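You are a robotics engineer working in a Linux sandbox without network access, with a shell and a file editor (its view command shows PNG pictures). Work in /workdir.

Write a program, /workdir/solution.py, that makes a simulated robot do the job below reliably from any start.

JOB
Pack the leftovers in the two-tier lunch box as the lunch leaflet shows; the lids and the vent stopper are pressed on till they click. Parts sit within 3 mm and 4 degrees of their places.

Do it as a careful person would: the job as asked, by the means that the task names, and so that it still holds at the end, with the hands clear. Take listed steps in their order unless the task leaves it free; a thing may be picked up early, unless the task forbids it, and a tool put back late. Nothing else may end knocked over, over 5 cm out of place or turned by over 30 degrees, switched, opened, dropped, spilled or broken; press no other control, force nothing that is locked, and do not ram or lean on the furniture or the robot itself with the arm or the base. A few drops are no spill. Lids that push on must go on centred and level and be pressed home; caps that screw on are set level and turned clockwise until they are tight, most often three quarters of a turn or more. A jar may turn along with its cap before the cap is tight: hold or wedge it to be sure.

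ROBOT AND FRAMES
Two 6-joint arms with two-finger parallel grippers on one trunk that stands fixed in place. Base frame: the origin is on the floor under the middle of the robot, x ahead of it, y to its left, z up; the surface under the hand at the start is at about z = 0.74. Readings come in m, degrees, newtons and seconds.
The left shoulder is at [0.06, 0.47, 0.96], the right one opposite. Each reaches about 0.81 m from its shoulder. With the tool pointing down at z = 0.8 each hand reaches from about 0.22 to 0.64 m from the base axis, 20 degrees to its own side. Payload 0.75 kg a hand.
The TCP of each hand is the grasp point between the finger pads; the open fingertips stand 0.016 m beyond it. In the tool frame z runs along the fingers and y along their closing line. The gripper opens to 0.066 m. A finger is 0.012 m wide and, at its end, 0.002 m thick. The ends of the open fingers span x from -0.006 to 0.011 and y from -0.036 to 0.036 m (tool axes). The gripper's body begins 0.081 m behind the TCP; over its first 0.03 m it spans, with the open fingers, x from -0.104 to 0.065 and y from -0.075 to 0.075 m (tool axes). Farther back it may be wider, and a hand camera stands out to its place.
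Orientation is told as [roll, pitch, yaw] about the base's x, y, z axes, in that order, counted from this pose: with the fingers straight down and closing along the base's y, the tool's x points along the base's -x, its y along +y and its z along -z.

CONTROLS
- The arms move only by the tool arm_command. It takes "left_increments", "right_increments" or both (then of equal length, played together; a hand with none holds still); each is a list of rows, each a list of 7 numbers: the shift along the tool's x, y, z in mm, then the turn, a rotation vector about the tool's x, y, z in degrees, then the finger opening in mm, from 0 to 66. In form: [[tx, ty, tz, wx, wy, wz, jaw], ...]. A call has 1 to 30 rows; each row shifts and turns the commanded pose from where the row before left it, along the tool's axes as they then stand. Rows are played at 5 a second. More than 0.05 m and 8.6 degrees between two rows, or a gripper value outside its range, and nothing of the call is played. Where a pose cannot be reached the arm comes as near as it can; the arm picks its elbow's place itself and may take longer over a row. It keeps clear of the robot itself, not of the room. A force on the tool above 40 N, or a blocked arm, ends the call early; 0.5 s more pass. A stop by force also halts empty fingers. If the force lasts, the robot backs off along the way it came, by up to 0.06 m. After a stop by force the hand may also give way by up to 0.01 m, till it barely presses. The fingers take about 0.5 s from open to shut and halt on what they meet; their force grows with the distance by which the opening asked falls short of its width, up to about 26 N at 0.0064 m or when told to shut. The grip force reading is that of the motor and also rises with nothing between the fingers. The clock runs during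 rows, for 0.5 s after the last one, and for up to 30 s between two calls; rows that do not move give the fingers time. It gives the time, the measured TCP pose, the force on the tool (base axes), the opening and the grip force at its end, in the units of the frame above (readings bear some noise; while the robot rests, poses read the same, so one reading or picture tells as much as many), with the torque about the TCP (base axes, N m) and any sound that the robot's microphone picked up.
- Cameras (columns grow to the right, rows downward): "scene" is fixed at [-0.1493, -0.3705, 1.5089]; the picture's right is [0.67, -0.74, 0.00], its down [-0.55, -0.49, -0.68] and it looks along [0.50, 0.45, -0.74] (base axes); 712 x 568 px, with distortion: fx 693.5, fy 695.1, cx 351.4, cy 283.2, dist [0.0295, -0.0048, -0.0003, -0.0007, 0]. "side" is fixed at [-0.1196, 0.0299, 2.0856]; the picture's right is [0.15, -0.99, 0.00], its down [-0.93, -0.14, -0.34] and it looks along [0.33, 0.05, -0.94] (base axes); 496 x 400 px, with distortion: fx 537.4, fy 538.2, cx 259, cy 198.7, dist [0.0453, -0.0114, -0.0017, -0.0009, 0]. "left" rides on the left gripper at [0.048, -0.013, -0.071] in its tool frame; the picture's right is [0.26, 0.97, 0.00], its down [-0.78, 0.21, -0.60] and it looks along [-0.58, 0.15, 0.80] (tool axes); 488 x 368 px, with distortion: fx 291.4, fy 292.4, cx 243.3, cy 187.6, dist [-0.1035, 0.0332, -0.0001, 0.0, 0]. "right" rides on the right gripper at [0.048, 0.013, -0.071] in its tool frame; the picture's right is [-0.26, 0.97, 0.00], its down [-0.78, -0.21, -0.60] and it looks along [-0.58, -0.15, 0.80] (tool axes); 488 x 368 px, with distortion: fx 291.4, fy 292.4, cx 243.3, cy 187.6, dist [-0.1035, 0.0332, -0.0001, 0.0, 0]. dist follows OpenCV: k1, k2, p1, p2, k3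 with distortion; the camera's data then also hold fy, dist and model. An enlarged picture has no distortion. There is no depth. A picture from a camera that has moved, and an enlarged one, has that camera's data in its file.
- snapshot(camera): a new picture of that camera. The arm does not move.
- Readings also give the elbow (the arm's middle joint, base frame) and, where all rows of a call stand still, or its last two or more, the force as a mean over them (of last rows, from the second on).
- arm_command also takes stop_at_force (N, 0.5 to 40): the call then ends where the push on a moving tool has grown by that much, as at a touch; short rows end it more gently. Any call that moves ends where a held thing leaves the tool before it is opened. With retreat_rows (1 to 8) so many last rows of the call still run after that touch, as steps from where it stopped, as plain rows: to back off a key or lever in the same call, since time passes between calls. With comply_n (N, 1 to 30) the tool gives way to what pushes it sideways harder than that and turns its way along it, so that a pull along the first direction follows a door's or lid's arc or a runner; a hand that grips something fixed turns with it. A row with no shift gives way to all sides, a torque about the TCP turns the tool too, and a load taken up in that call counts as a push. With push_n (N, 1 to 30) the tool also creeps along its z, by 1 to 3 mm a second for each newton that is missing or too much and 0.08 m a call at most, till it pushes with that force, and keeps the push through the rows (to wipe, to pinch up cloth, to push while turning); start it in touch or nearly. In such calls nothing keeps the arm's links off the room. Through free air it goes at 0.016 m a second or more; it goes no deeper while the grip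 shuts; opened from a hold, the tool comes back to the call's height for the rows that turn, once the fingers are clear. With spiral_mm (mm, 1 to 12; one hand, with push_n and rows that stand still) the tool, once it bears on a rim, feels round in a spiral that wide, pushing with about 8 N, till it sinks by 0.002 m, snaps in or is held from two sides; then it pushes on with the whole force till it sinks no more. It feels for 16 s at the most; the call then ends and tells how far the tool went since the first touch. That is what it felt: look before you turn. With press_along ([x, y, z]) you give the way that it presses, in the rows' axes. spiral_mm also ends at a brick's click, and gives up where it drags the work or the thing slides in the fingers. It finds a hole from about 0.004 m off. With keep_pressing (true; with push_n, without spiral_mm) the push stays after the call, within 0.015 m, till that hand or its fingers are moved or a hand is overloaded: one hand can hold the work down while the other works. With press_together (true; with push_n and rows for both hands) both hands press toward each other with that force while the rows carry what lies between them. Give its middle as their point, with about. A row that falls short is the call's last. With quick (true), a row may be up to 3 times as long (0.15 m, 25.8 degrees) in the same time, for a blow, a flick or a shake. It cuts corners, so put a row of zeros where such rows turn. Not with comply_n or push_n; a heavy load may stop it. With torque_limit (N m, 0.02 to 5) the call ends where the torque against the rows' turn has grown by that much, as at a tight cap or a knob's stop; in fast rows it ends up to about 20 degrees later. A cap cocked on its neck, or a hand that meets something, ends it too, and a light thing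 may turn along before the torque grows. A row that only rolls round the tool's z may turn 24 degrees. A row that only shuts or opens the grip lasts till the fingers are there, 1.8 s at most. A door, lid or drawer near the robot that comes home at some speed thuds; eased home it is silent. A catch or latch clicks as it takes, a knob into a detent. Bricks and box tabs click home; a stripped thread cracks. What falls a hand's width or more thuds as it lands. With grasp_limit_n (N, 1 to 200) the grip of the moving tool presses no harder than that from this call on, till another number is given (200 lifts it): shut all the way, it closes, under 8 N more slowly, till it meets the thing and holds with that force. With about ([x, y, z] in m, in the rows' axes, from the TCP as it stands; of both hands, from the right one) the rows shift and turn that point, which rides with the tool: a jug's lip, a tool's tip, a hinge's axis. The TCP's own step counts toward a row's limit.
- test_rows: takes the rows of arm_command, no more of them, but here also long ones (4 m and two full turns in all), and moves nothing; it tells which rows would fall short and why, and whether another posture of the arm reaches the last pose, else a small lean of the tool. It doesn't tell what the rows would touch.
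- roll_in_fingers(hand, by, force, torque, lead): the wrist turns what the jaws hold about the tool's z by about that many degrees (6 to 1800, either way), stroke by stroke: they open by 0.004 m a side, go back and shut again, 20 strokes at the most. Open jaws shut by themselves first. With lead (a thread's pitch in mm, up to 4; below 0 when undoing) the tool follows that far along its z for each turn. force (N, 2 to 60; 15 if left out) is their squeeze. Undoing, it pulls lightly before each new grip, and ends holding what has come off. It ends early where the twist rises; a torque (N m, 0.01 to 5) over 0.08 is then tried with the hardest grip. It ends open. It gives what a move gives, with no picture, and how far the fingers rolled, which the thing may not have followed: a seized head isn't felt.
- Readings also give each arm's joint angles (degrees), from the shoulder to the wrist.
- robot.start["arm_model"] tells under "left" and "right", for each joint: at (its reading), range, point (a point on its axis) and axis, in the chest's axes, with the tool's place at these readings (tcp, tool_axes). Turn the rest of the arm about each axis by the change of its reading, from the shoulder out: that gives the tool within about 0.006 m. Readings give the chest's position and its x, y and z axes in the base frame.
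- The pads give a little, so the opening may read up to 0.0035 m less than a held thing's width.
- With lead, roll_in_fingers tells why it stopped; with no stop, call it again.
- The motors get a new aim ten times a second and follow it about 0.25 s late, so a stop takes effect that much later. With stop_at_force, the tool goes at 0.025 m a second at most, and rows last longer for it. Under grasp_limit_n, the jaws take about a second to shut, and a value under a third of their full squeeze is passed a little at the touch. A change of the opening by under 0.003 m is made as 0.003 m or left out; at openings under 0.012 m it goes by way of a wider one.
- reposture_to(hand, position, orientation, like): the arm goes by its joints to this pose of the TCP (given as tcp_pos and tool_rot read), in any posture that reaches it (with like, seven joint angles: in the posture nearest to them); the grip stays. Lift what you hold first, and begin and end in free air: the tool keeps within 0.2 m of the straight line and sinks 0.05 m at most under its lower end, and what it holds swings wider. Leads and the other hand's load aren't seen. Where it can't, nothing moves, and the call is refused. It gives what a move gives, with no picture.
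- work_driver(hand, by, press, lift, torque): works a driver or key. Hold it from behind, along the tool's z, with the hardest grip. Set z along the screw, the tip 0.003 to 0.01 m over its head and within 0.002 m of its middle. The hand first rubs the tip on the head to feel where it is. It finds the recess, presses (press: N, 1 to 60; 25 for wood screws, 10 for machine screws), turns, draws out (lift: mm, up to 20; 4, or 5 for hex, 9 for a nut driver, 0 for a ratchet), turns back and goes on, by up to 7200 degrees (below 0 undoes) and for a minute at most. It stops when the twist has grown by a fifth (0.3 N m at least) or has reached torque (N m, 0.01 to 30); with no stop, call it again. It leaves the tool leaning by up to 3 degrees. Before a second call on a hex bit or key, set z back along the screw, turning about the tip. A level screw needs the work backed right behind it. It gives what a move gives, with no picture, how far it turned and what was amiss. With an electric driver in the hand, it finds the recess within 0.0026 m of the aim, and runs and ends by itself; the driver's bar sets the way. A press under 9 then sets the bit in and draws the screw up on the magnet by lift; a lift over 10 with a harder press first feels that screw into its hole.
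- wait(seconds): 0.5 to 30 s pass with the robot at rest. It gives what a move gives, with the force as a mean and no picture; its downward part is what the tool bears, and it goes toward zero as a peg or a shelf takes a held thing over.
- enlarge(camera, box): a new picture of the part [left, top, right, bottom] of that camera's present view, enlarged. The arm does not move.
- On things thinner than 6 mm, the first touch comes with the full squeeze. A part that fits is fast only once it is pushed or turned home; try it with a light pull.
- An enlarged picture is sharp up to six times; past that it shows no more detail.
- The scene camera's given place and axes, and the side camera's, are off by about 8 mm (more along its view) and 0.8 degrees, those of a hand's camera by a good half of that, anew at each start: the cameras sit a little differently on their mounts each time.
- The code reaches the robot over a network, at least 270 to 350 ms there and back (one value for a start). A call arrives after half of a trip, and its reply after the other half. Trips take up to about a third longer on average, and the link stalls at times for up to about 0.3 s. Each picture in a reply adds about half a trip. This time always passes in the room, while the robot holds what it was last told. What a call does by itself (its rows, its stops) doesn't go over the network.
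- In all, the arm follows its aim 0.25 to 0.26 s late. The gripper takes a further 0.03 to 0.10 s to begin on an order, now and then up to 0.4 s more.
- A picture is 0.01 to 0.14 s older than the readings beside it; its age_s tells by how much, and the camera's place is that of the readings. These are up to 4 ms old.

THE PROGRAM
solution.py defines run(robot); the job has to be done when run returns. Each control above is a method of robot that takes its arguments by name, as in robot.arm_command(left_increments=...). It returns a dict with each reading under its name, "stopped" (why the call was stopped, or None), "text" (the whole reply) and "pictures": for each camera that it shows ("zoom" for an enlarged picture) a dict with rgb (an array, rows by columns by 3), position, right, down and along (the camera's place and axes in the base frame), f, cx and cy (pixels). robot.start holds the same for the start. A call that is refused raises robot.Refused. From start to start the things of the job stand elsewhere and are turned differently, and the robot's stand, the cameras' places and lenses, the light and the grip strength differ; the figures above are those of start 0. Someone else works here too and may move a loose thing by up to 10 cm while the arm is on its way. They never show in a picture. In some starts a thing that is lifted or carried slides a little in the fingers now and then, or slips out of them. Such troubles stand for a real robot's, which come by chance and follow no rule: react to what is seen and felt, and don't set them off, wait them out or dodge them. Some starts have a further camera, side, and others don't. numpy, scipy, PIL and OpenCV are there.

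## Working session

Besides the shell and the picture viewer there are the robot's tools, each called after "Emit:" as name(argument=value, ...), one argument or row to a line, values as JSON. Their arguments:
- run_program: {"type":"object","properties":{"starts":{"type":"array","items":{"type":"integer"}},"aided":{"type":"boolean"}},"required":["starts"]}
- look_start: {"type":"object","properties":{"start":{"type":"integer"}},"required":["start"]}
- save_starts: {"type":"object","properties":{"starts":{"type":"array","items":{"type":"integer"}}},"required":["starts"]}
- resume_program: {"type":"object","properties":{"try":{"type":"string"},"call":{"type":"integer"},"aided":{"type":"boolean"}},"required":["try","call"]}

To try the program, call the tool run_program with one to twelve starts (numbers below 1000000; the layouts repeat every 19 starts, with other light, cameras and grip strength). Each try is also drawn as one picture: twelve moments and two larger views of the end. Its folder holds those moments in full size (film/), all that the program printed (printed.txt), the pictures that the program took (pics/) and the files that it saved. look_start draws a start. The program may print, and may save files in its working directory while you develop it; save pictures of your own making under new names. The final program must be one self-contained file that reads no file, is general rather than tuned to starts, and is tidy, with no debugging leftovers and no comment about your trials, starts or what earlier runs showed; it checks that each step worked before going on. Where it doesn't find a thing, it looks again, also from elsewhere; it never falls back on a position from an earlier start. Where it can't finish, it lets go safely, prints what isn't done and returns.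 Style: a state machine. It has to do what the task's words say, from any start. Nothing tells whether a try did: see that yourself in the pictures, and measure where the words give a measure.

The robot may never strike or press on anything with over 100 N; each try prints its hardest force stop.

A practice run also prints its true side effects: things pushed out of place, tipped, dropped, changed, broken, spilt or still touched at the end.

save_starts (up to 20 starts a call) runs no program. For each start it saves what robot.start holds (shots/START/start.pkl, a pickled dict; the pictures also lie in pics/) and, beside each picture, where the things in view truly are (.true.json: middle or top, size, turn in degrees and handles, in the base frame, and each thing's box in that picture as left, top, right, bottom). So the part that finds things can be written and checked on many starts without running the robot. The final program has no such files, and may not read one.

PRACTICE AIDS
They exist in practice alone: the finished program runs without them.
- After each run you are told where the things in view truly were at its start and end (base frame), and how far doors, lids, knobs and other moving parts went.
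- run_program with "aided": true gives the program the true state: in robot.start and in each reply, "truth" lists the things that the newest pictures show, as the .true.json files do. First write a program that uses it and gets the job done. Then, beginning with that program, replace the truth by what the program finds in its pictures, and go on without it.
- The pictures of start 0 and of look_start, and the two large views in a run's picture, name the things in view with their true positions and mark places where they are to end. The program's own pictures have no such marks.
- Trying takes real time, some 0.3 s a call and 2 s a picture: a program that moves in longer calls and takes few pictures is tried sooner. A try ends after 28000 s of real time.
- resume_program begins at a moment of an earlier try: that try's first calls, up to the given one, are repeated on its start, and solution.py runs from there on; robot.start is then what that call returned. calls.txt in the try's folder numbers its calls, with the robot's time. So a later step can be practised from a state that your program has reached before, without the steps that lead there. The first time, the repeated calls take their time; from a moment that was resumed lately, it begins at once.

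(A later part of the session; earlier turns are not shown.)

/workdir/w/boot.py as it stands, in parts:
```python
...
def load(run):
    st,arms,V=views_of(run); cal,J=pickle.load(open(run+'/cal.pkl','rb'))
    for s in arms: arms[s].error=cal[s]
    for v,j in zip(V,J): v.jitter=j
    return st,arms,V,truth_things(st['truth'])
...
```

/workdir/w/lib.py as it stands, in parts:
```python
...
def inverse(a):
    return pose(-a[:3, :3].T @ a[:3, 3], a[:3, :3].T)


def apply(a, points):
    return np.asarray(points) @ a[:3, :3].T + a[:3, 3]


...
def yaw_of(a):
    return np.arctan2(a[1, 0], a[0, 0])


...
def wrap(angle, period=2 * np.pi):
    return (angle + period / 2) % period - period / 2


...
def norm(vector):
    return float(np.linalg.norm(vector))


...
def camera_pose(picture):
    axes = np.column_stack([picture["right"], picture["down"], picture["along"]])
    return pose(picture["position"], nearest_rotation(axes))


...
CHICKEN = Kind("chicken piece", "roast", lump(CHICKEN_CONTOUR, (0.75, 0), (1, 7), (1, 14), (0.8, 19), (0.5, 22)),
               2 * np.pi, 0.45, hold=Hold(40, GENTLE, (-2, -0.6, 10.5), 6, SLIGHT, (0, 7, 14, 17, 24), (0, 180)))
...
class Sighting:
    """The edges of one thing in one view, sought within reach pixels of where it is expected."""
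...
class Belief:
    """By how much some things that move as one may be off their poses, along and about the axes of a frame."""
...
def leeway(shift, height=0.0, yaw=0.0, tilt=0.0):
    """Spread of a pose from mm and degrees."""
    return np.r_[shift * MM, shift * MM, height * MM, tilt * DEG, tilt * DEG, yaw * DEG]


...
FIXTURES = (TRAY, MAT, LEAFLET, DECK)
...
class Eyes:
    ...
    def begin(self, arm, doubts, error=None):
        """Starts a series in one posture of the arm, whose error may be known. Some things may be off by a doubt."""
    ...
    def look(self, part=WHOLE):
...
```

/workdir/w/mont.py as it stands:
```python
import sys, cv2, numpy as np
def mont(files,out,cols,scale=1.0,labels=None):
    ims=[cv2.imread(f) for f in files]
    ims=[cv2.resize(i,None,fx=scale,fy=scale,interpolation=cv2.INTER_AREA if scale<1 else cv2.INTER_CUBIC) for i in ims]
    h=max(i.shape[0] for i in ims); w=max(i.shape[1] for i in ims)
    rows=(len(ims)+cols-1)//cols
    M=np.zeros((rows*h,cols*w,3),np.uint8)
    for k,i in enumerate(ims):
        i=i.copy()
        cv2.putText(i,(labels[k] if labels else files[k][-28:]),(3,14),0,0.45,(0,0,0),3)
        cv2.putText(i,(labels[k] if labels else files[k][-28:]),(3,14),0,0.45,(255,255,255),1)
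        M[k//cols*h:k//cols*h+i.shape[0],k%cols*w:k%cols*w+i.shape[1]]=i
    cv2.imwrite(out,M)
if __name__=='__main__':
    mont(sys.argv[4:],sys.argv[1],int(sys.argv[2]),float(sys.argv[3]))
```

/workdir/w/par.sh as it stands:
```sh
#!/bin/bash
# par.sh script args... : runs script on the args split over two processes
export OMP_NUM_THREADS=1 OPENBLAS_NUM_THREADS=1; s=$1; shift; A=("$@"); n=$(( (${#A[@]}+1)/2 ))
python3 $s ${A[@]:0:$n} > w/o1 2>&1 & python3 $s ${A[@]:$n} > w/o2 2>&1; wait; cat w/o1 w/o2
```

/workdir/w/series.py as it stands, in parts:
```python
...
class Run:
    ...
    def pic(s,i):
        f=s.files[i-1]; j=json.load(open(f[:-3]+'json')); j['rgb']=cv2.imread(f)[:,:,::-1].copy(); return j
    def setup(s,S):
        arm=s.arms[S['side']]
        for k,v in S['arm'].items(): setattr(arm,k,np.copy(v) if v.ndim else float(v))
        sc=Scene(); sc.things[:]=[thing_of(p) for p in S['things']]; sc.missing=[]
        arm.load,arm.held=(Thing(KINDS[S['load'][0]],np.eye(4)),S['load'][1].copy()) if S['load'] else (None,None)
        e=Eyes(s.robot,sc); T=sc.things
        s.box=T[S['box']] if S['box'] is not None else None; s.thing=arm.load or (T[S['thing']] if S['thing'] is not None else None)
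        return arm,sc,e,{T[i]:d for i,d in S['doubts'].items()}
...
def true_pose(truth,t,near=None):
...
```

View /workdir/w/a.png

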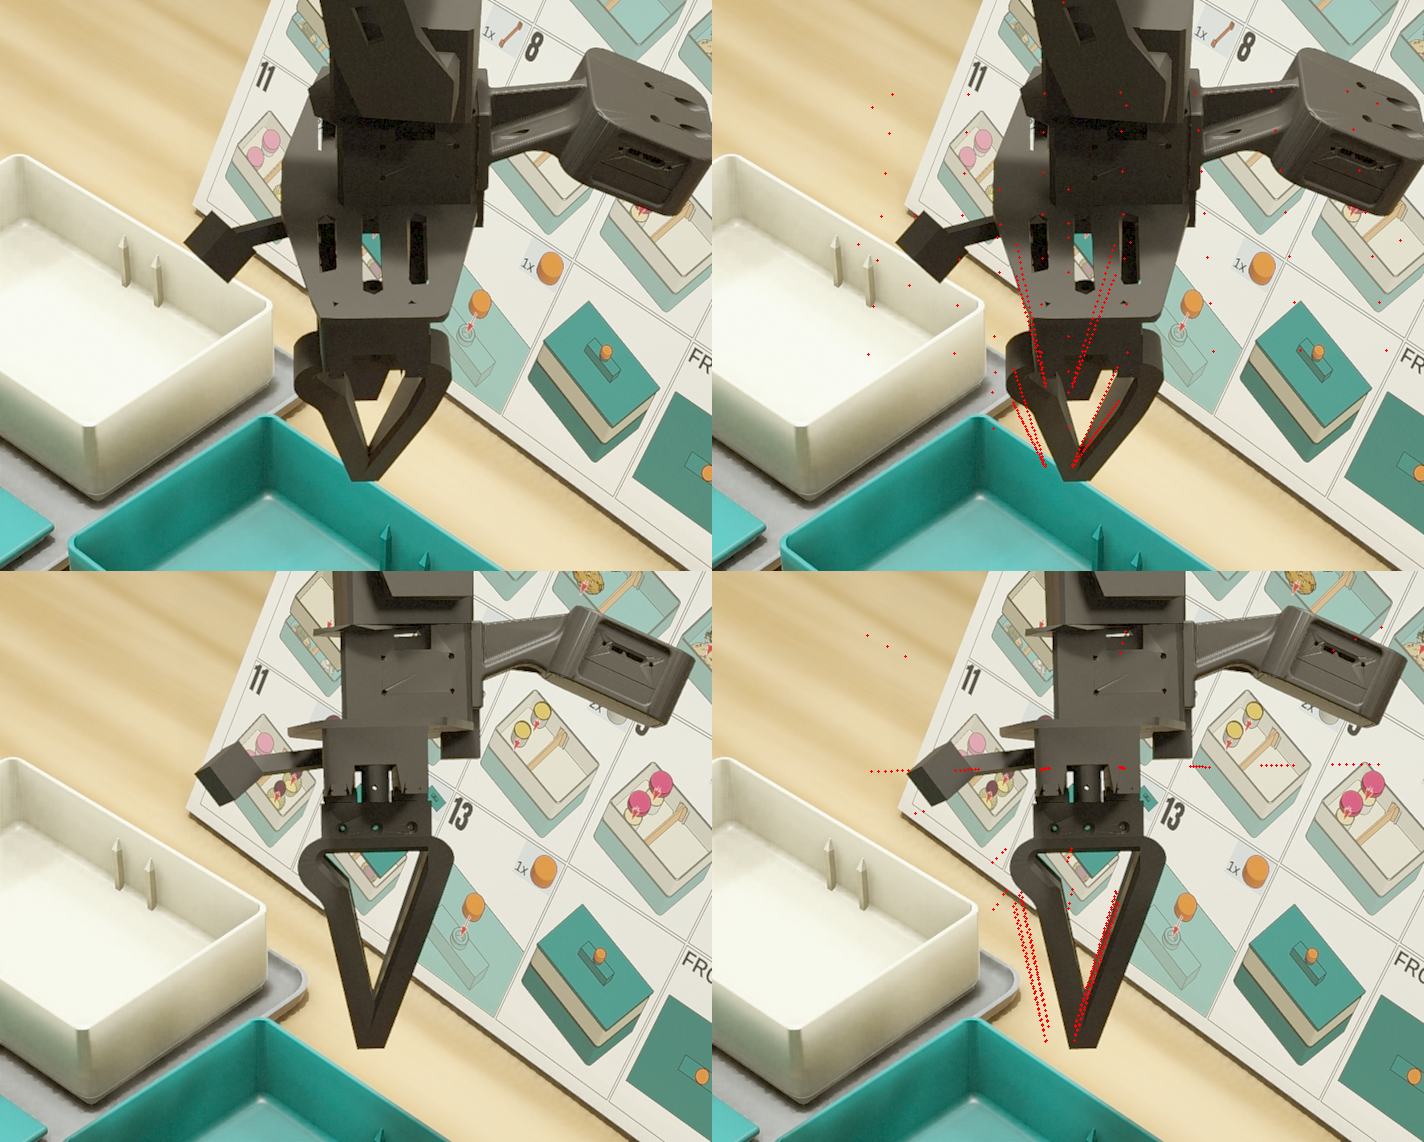

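View /workdir/w/b.png

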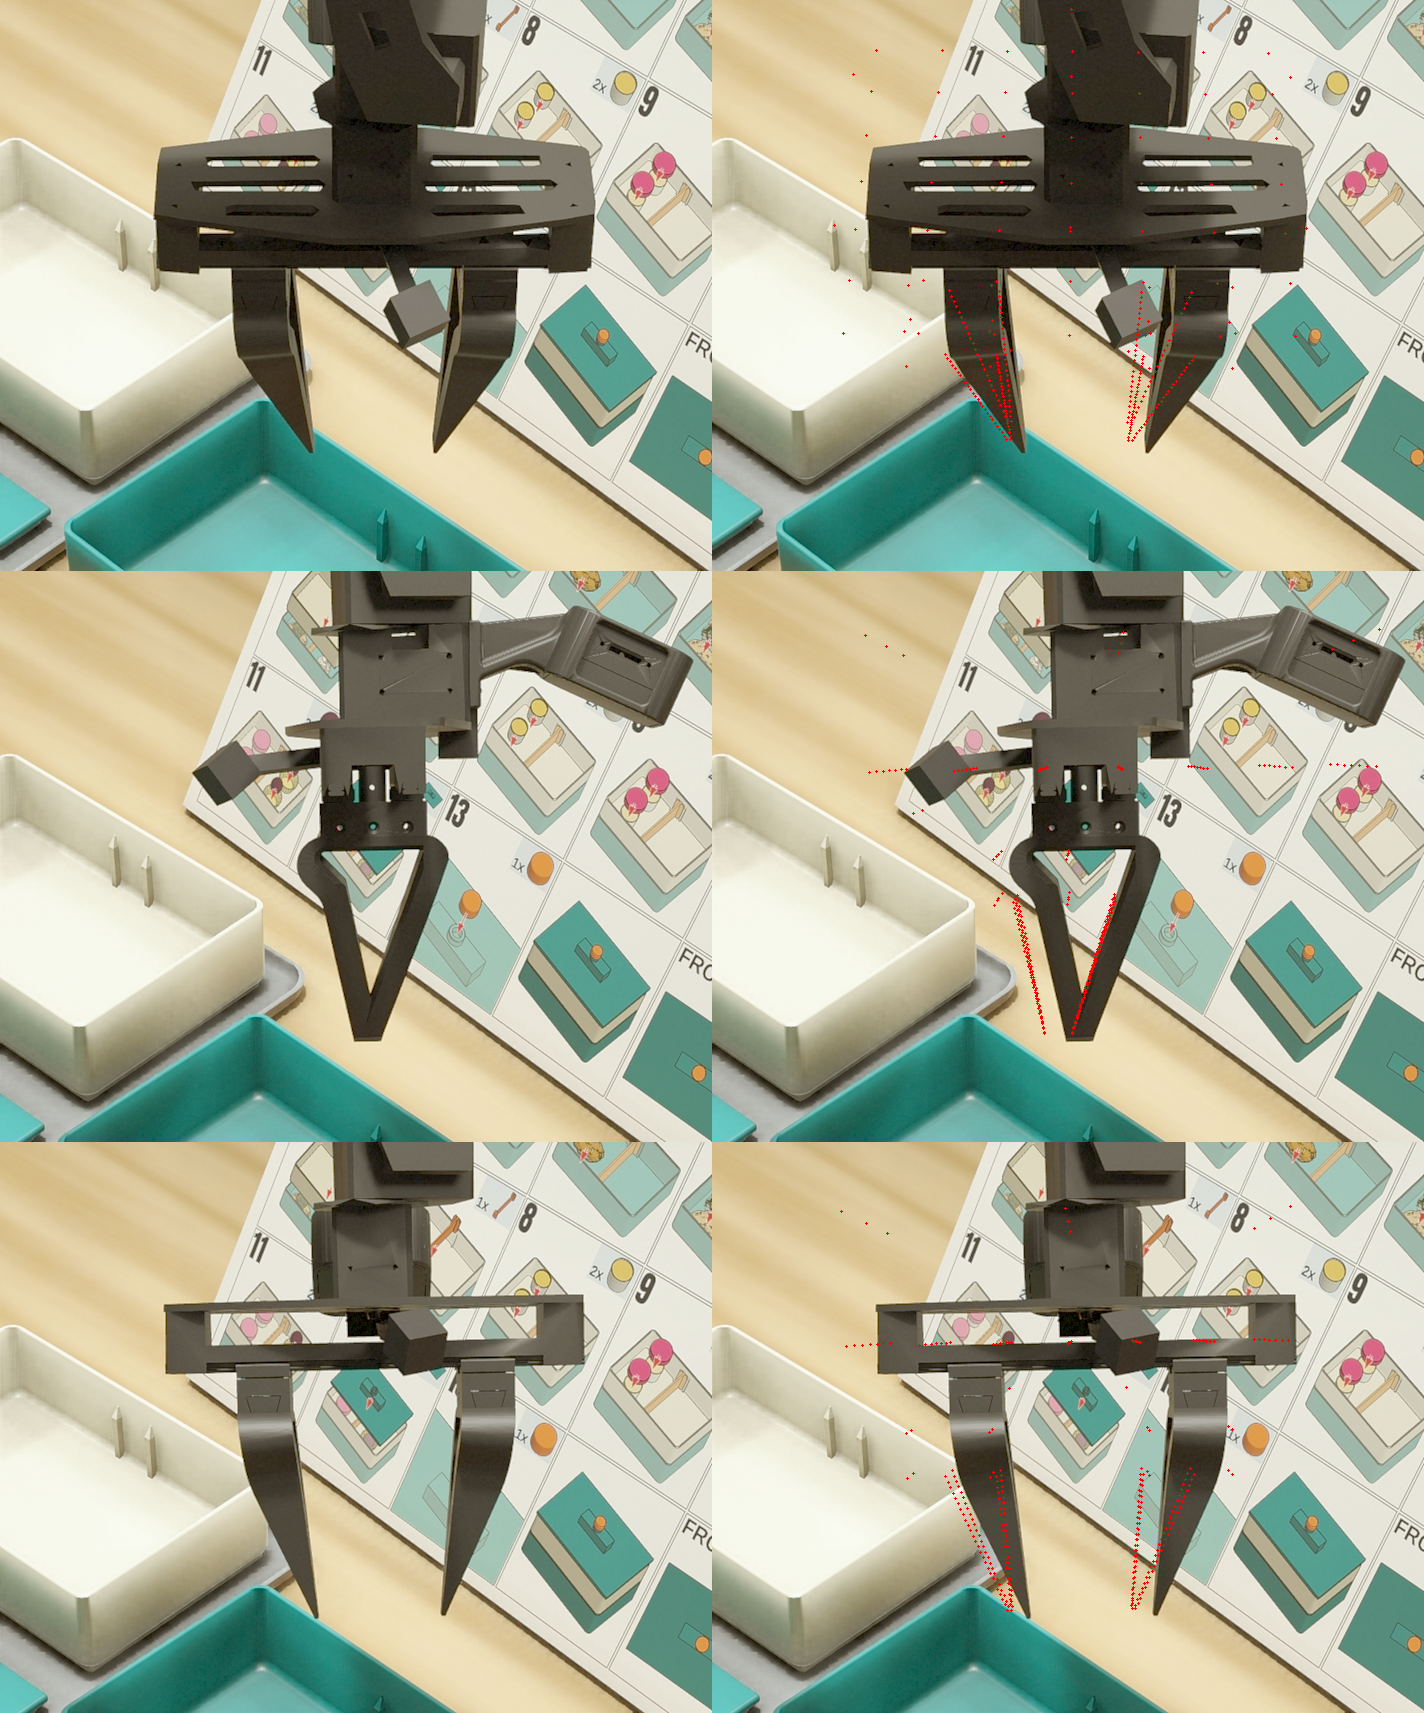

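```bash
cd /workdir && cat > w/t31.py <<'EOF'
from data import *
out=pickle.load(open('runs/020_start0/hand.pkl','rb'))
for i in (3,1,4):
    T,gap,p=out[i]; g=p['rgb'].max(2); dark=(g<70)
    lab,n=ndimage.label(dark); big=np.argmax(np.bincount(lab.ravel())[1:])+1; m=lab==big
    rows=np.nonzero(m.any(1))[0]; tip=rows.max(); C=camera_pose(p)
    d=apply(inverse(C)@T,(0,0,0))[2]; ax=(inverse(C)@T)[:3,:3]
    print('pic',i,'depth',d,'axes in cam',ax.T.round(3).tolist())
    s=p['f']/d/1000
    for h in (1,5,10,20,30,40,50,55,60,65,70,75,80,85,90):
        r=int(tip-h*s); e=np.nonzero(np.diff(m[r].astype(int)))[0]; e=e[(e>200)&(e<560)]
        print(h,((e-p['cx'])/s).round(1))
EOF
python3 w/t31.py
```

```text
pic 3 depth 0.8400067661763186 axes in cam [[-1.0, 0.007, 0.017], [0.015, -0.22, 0.975], [0.011, 0.975, 0.22]]
1 []
5 []
10 []
20 [78.4]
30 [64.6 67.9]
40 [ 1.7 12.9 51.5 54.5]
50 [-0.5 16.7 37.6 40.6]
55 [-1.6 18.9 30.9 33.5]
60 [-2.8  7.   9.9 20.4 24.2 26.8]
65 [-3.9  5.8 11.8 22.3]
70 [-5.4  4.7 10.3 24.5]
75 [-6.5  6.6 15.2 26.4]
80 [-7.3  2.8 16.7 28.3]
85 [-10.2   1.7  18.9  30.1]
90 [-16.6 -14.  -10.2   0.6  20.   32. ]
pic 1 depth 0.8398144092204022 axes in cam [[-1.0, 0.01, 0.017], [0.015, -0.217, 0.976], [0.013, 0.976, 0.217]]
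1 []
5 []
10 []
20 [76.8]
30 [63.  65.9]
40 [ 0.9 14.4 49.1 52.5]
50 [-1.3 18.1 36.4 39. ]
55 [-2.5 20.  29.3 31.9]
60 [-3.6  6.9  9.5 21.8 22.6 25.2]
65 [-4.7  5.8 11.  23.7]
70 [-6.2  5.   8.7 11.7 12.9 25.6]
75 [-7.3  4.3 14.4 27.4]
80 [-8.4  2.8 16.2 29.7]
85 [-11.8   1.6  17.7  31.6]
90 [-18.2 -15.6 -11.8   0.9  19.6  33. ]
pic 4 depth 0.8419686329154726 axes in cam [[-0.014, 0.217, -0.976], [-1.0, 0.008, 0.016], [0.011, 0.976, 0.217]]
1 []
5 []
10 []
20 []
30 [64.6 68. ]
40 [-16.  -13.   33.9  36.5  51.5  54.5]
50 [-23.5 -14.1  34.6  41.4]
55 [-23.5 -14.8  31.3  34.3  35.   43.6]
60 [-26.1 -15.6  24.1  27.1  35.4  45.9]
65 [-28.7 -16.   17.4  20.4  35.8  36.1  36.5  48.1]
70 [-31.  -16.3  11.   13.6  35.8  36.5  36.9  50.4]
75 [-33.6 -17.1   3.9   6.5  36.1  52.6]
80 [-35.8 -17.8  -2.8  -0.2  36.5  37.6  38.   54.9]
85 [-38.1 -18.2  -9.6  -6.6  36.9  38.   38.4  56.7]
90 [-39.6 -19.  -16.7 -13.7  37.3  38.8  39.1  58.6]
```

```bash
cd /workdir && sed -i 's/dark=(g<70)/dark=(g<90)\&(p["rgb"][...,1].astype(int)-p["rgb"][...,0]<4)/; s/(1,5,10,20,30,40,50,55,60,65,70,75,80,85,90)/(1,5,10,20,30,40,50,55,60,65,70,75,80,85,90,95)/' w/t31.py && python3 w/t31.py
```

```text
pic 3 depth 0.8400067661763186 axes in cam [[-1.0, 0.007, 0.017], [0.015, -0.22, 0.975], [0.011, 0.975, 0.22]]
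1 []
5 []
10 []
20 [78.]
30 [64.6 67.9]
40 [ 1.7 12.9 51.5 54.5]
50 [-0.5 16.7 37.6 41. ]
55 [-2.  18.9 30.5 33.9]
60 [-3.1  7.   9.9 20.8 23.8 27.2]
65 [-4.3  5.8 11.8 22.7]
70 [-5.4  4.7 10.3 23.8]
75 [-6.5  6.6 15.2 25.7]
80 [-7.6  2.8 16.7 27.9]
85 [-10.2   1.7  18.6  29.8]
90 [-16.6 -13.6 -10.6   0.6  20.   31.6]
95 [-23.3 -20.3 -15.1  -0.5  21.9  33.5]
pic 1 depth 0.8398144092204022 axes in cam [[-1.0, 0.01, 0.017], [0.015, -0.217, 0.976], [0.013, 0.976, 0.217]]
1 []
5 []
10 []
20 [76.4]
30 [63.  66.3]
40 [ 0.9 14.4 49.1 52.5]
50 [-1.3 18.1 36.  39. ]
55 [-2.5 20.  28.9 31.9]
60 [-4.   7.3  9.5 22.2 22.6 25.6]
65 [-5.1  6.1 11.  23.7]
70 [-6.2  5.   8.4 11.7 12.9 25.2]
75 [-7.3  5.  14.4 27.1]
80 [-8.4  2.8 16.2 29.3]
85 [-11.8   1.6  17.7  30.8]
90 [-18.5 -15.2 -11.8   0.1  19.6  32.7]
95 [-25.3 -22.3 -17.4  -1.   21.1  34.5]
pic 4 depth 0.8419686329154726 axes in cam [[-0.014, 0.217, -0.976], [-1.0, 0.008, 0.016], [0.011, 0.976, 0.217]]
1 []
5 []
10 []
20 [78.1]
30 [64.6 68. ]
40 [-16.  -13.   33.5  36.9  51.5  54.9]
50 [-28.  -14.1  34.3  41.4]
55 [-23.5 -14.5  31.3  43.2]
60 [-26.1 -15.2  24.1  27.1  35.   45.5]
65 [-28.7 -16.   17.4  20.4  35.8  47.4]
70 [-31.3 -16.3  11.   14.   35.8  49.6]
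75 [-33.6 -17.1   3.5   6.9  36.1  51.9]
80 [-35.8 -17.5  -2.8   0.1  36.5  54.1]
85 [-38.1 -18.2  -9.6  -6.6  37.3  56.7]
90 [-39.6 -18.6 -16.7 -13.7  37.6  38.8  39.1  58.6]
95 [-40.7 -19.3  37.6  59.7]
```

```bash
cd /workdir && cat w/t27.py | head -40; cat > w/planes.py <<'EOF'
"""Collects tangent planes (thing frame) of all things with truth: planes.py run... -> run/planes.pkl"""
from series import *
def with_truth(r,S,skip=None):
    arm,sc,e,d=r.setup(S); tr=[l['truth'] for l in S['looks'] if l['truth']]
    if not tr: return None
    alltr=[u for t in tr[::-1] for u in t]; known={}
    for t in sc.things:
        if t.kind in FIXTURES: continue
        p=true_pose([u for u in alltr if not u['tilt']],t)
        if p is not None:
            if t.kind is CHICKEN and abs(wrap(yaw_of(p)-yaw_of(t.pose)))>.5: continue
            t.pose=p; known[t]=p.copy()
    e.begin(arm,{},None)
    e.beliefs=[Belief([t],leeway(.3,.3,.3) if t in known and t.kind is not skip else leeway(3,1,3)) for t in sc.things if t.kind not in FIXTURES]
    for l in S['looks']:
        arm.q,arm.gap=l['q'],l['gap']; e.picture=lambda a,part=None: r.pic(l['pic']); e.look()
    return e,known
if __name__=='__main__':
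  for run in sys.argv[1:]:
    r=Run(run); out=[]; 
    ser=[S for S in r.series if S['state'] in('approach','preview','check','search','press') and S['looks']]
    for S in ser[:110]:
        x=with_truth(r,S,CHICKEN)
        if not x: continue
        e,known=x
        for t,p in known.items():
            for v in e.views:
                s=Sighting(v,t,6)
                if len(s.points)<10: continue
                # plane through the camera centre and the edge
                n=np.c_[s.normals*v.focus,s.normals@v.middle-s.offsets]; n/=np.linalg.norm(n,axis=1)[:,None]
                C=inverse(p)@v.camera; N=n@C[:3,:3].T; D=N@C[:3,3]
                out.append(dict(kind=t.kind.name,N=N,D=D,dist=norm(C[:3,3]-t.kind.middle),cam=C[:3,3],n=S['n'],state=S['state'],packed=t.packed,focus=v.focus,pts=s.points,seen=s.seen))
    pickle.dump(out,open(run+'/planes.pkl','wb')); print(run,len(ser),len(out))
EOF
time w/par.sh w/planes.py runs/019_start10 runs/019_start0 runs/019_start5 runs/019_start6
```

```text
from series import *
for run in sys.argv[1:]:
    r=Run(run); n=0
    for S in r.series:
        if S['state']=='carry' and n<2:
            n+=1
            for e,l in r.replay(S):
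                tb,tt=true_pose(l['truth'],r.box),true_pose(l['truth'],r.thing)
                if tb is None or tt is None: continue
                Rt=e.arm.tool[:3,:3]; v=e.views[-1]
                eb=(r.box.pose-tb)[:3,3]; et=(r.thing.pose-tt)[:3,3]
                print(run[5:],l['n'],r.thing.kind.name,'box err',eb*1e3,'thing err',et*1e3,'rel(tool axes)',(et-eb)@Rt*1e3,'held',e.arm.held[:3,3]*1e3)
Traceback (most recent call last):
  File "/workdir/w/planes.py", line 20, in <module>
    r=Run(run); out=[];
  File "/workdir/w/series.py", line 8, in __init__
    s.run=run; s.start,s.log=pickle.load(open(run+'/log.pkl','rb')); s.series=pickle.load(open(run+'/series.pkl','rb'))
                                         ~~~~^^^^^^^^^^^^^^^^^^^^^
FileNotFoundError: [Errno 2] No such file or directory: 'runs/019_start10/log.pkl'
runs/019_start5 29 239
runs/019_start6 31 157
real	0m25.622s
user	0m22.762s
sys	0m0.469s
```

```bash
cd /workdir
for s in 0 2 5 6 8; do grep -m3 -B3 -E "MISSES" runs/019_start$s/dev.txt | grep -E "look|MISSES" | head -3 | cut -c1-150; done; ls runs/019_start0/ov | head -20
```

```text
  look 69 cal (0.5 -0.2 -1.0|-0.0 0.0 -0.0) box (-1.8 -1.1 0.0|-0.0 0.0 0.5) low:115/129 div:27/86 +12
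  look 70 cal (0.4 -0.1 -0.5|-0.0 0.1 -0.0) box (-1.8 -0.8 -0.0|-0.0 -0.0 0.4) low:167/167 div:39/153 +0
  MISSES divider 0.25 1.00 [365.51 124.76 762.79] [[0.27, 0.513, 0.762], [0.364, 0.129, 0.762]]
  look 71 cal (-0.0 0.2 -0.0|0.0 0.0 0.1) box (-0.6 -0.8 -0.0|-0.0 -0.0 0.4) low:135/137 sau:0/17 ric:3/24 div:30/84 +7
  look 72 cal (-0.2 0.2 0.3|0.1 -0.0 0.0) box (-0.6 -0.8 -0.0|-0.0 -0.0 0.3) low:187/187 div:45/150 +0
  MISSES divider 0.30 1.00 [360.61  78.7  762.81] [[0.364, 0.08, 0.762], [0.537, 0.509, 0.75]]
  look 67 cal (0.2 -0.1 0.4|0.0 -0.0 -0.1) box (-2.7 -0.4 -0.0|0.0 -0.0 -0.2) low:144/144 sau:7/24 div:24/86 +13
  look 68 cal (0.1 0.1 0.7|0.0 -0.0 -0.1) box (-2.7 -0.4 -0.0|0.0 -0.0 -0.2) low:172/172 div:11/151 +0
  MISSES divider 0.07 1.00 [400.62 119.33 763.23] [[0.27, 0.513, 0.762], [0.393, 0.121, 0.762]]
  look 68 cal (0.0 -0.4 -0.4|-0.0 -0.1 -0.0) box (-0.9 -1.6 0.0|-0.0 0.0 0.2) low:121/135 div:21/83 +10
  look 69 cal (-0.0 -0.4 -0.2|-0.0 -0.0 -0.0) box (-0.9 -1.5 0.0|-0.0 -0.0 0.3) low:183/183 div:37/145 +0
  MISSES divider 0.26 1.00 [375.01 127.72 762.46] [[0.27, 0.513, 0.762], [0.38, 0.129, 0.762]]
  look 71 cal (-0.1 -0.3 -0.9|0.0 0.0 -0.0) box (-2.2 -0.2 -0.0|0.0 0.0 0.4) low:131/131 ric:7/24 div:10/87 +13
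  look 72 cal (-0.2 -0.3 -0.8|0.0 0.0 -0.0) box (-2.2 -0.2 -0.0|-0.0 0.0 0.4) low:156/156 div:46/152 +0
  MISSES divider 0.30 1.00 [380.09 119.94 763.03] [[0.373, 0.12, 0.762], [0.476, 0.513, 0.762]]
0038.jpg
0040.jpg
0042.jpg
0044.jpg
0053.jpg
0055.jpg
0069.jpg
0070.jpg
0072.jpg
0074.jpg
0076.jpg
0078.jpg
0079.jpg
0081.jpg
0083.jpg
0085.jpg
0088.jpg
0090.jpg
0092.jpg
0094.jpg
```

```bash
cd /workdir && python3 w/mont.py w/a.png 3 0.75 runs/019_start0/ov/0069.jpg runs/019_start0/ov/0070.jpg runs/019_start2/ov/0072.jpg runs/019_start5/ov/0067.jpg runs/019_start5/ov/0068.jpg runs/019_start8/ov/0072.jpg runs/019_start10/ov/0271.jpg runs/019_start10/ov/0272.jpg runs/019_start10/ov/0245.jpg
```

```text
(no output)
```

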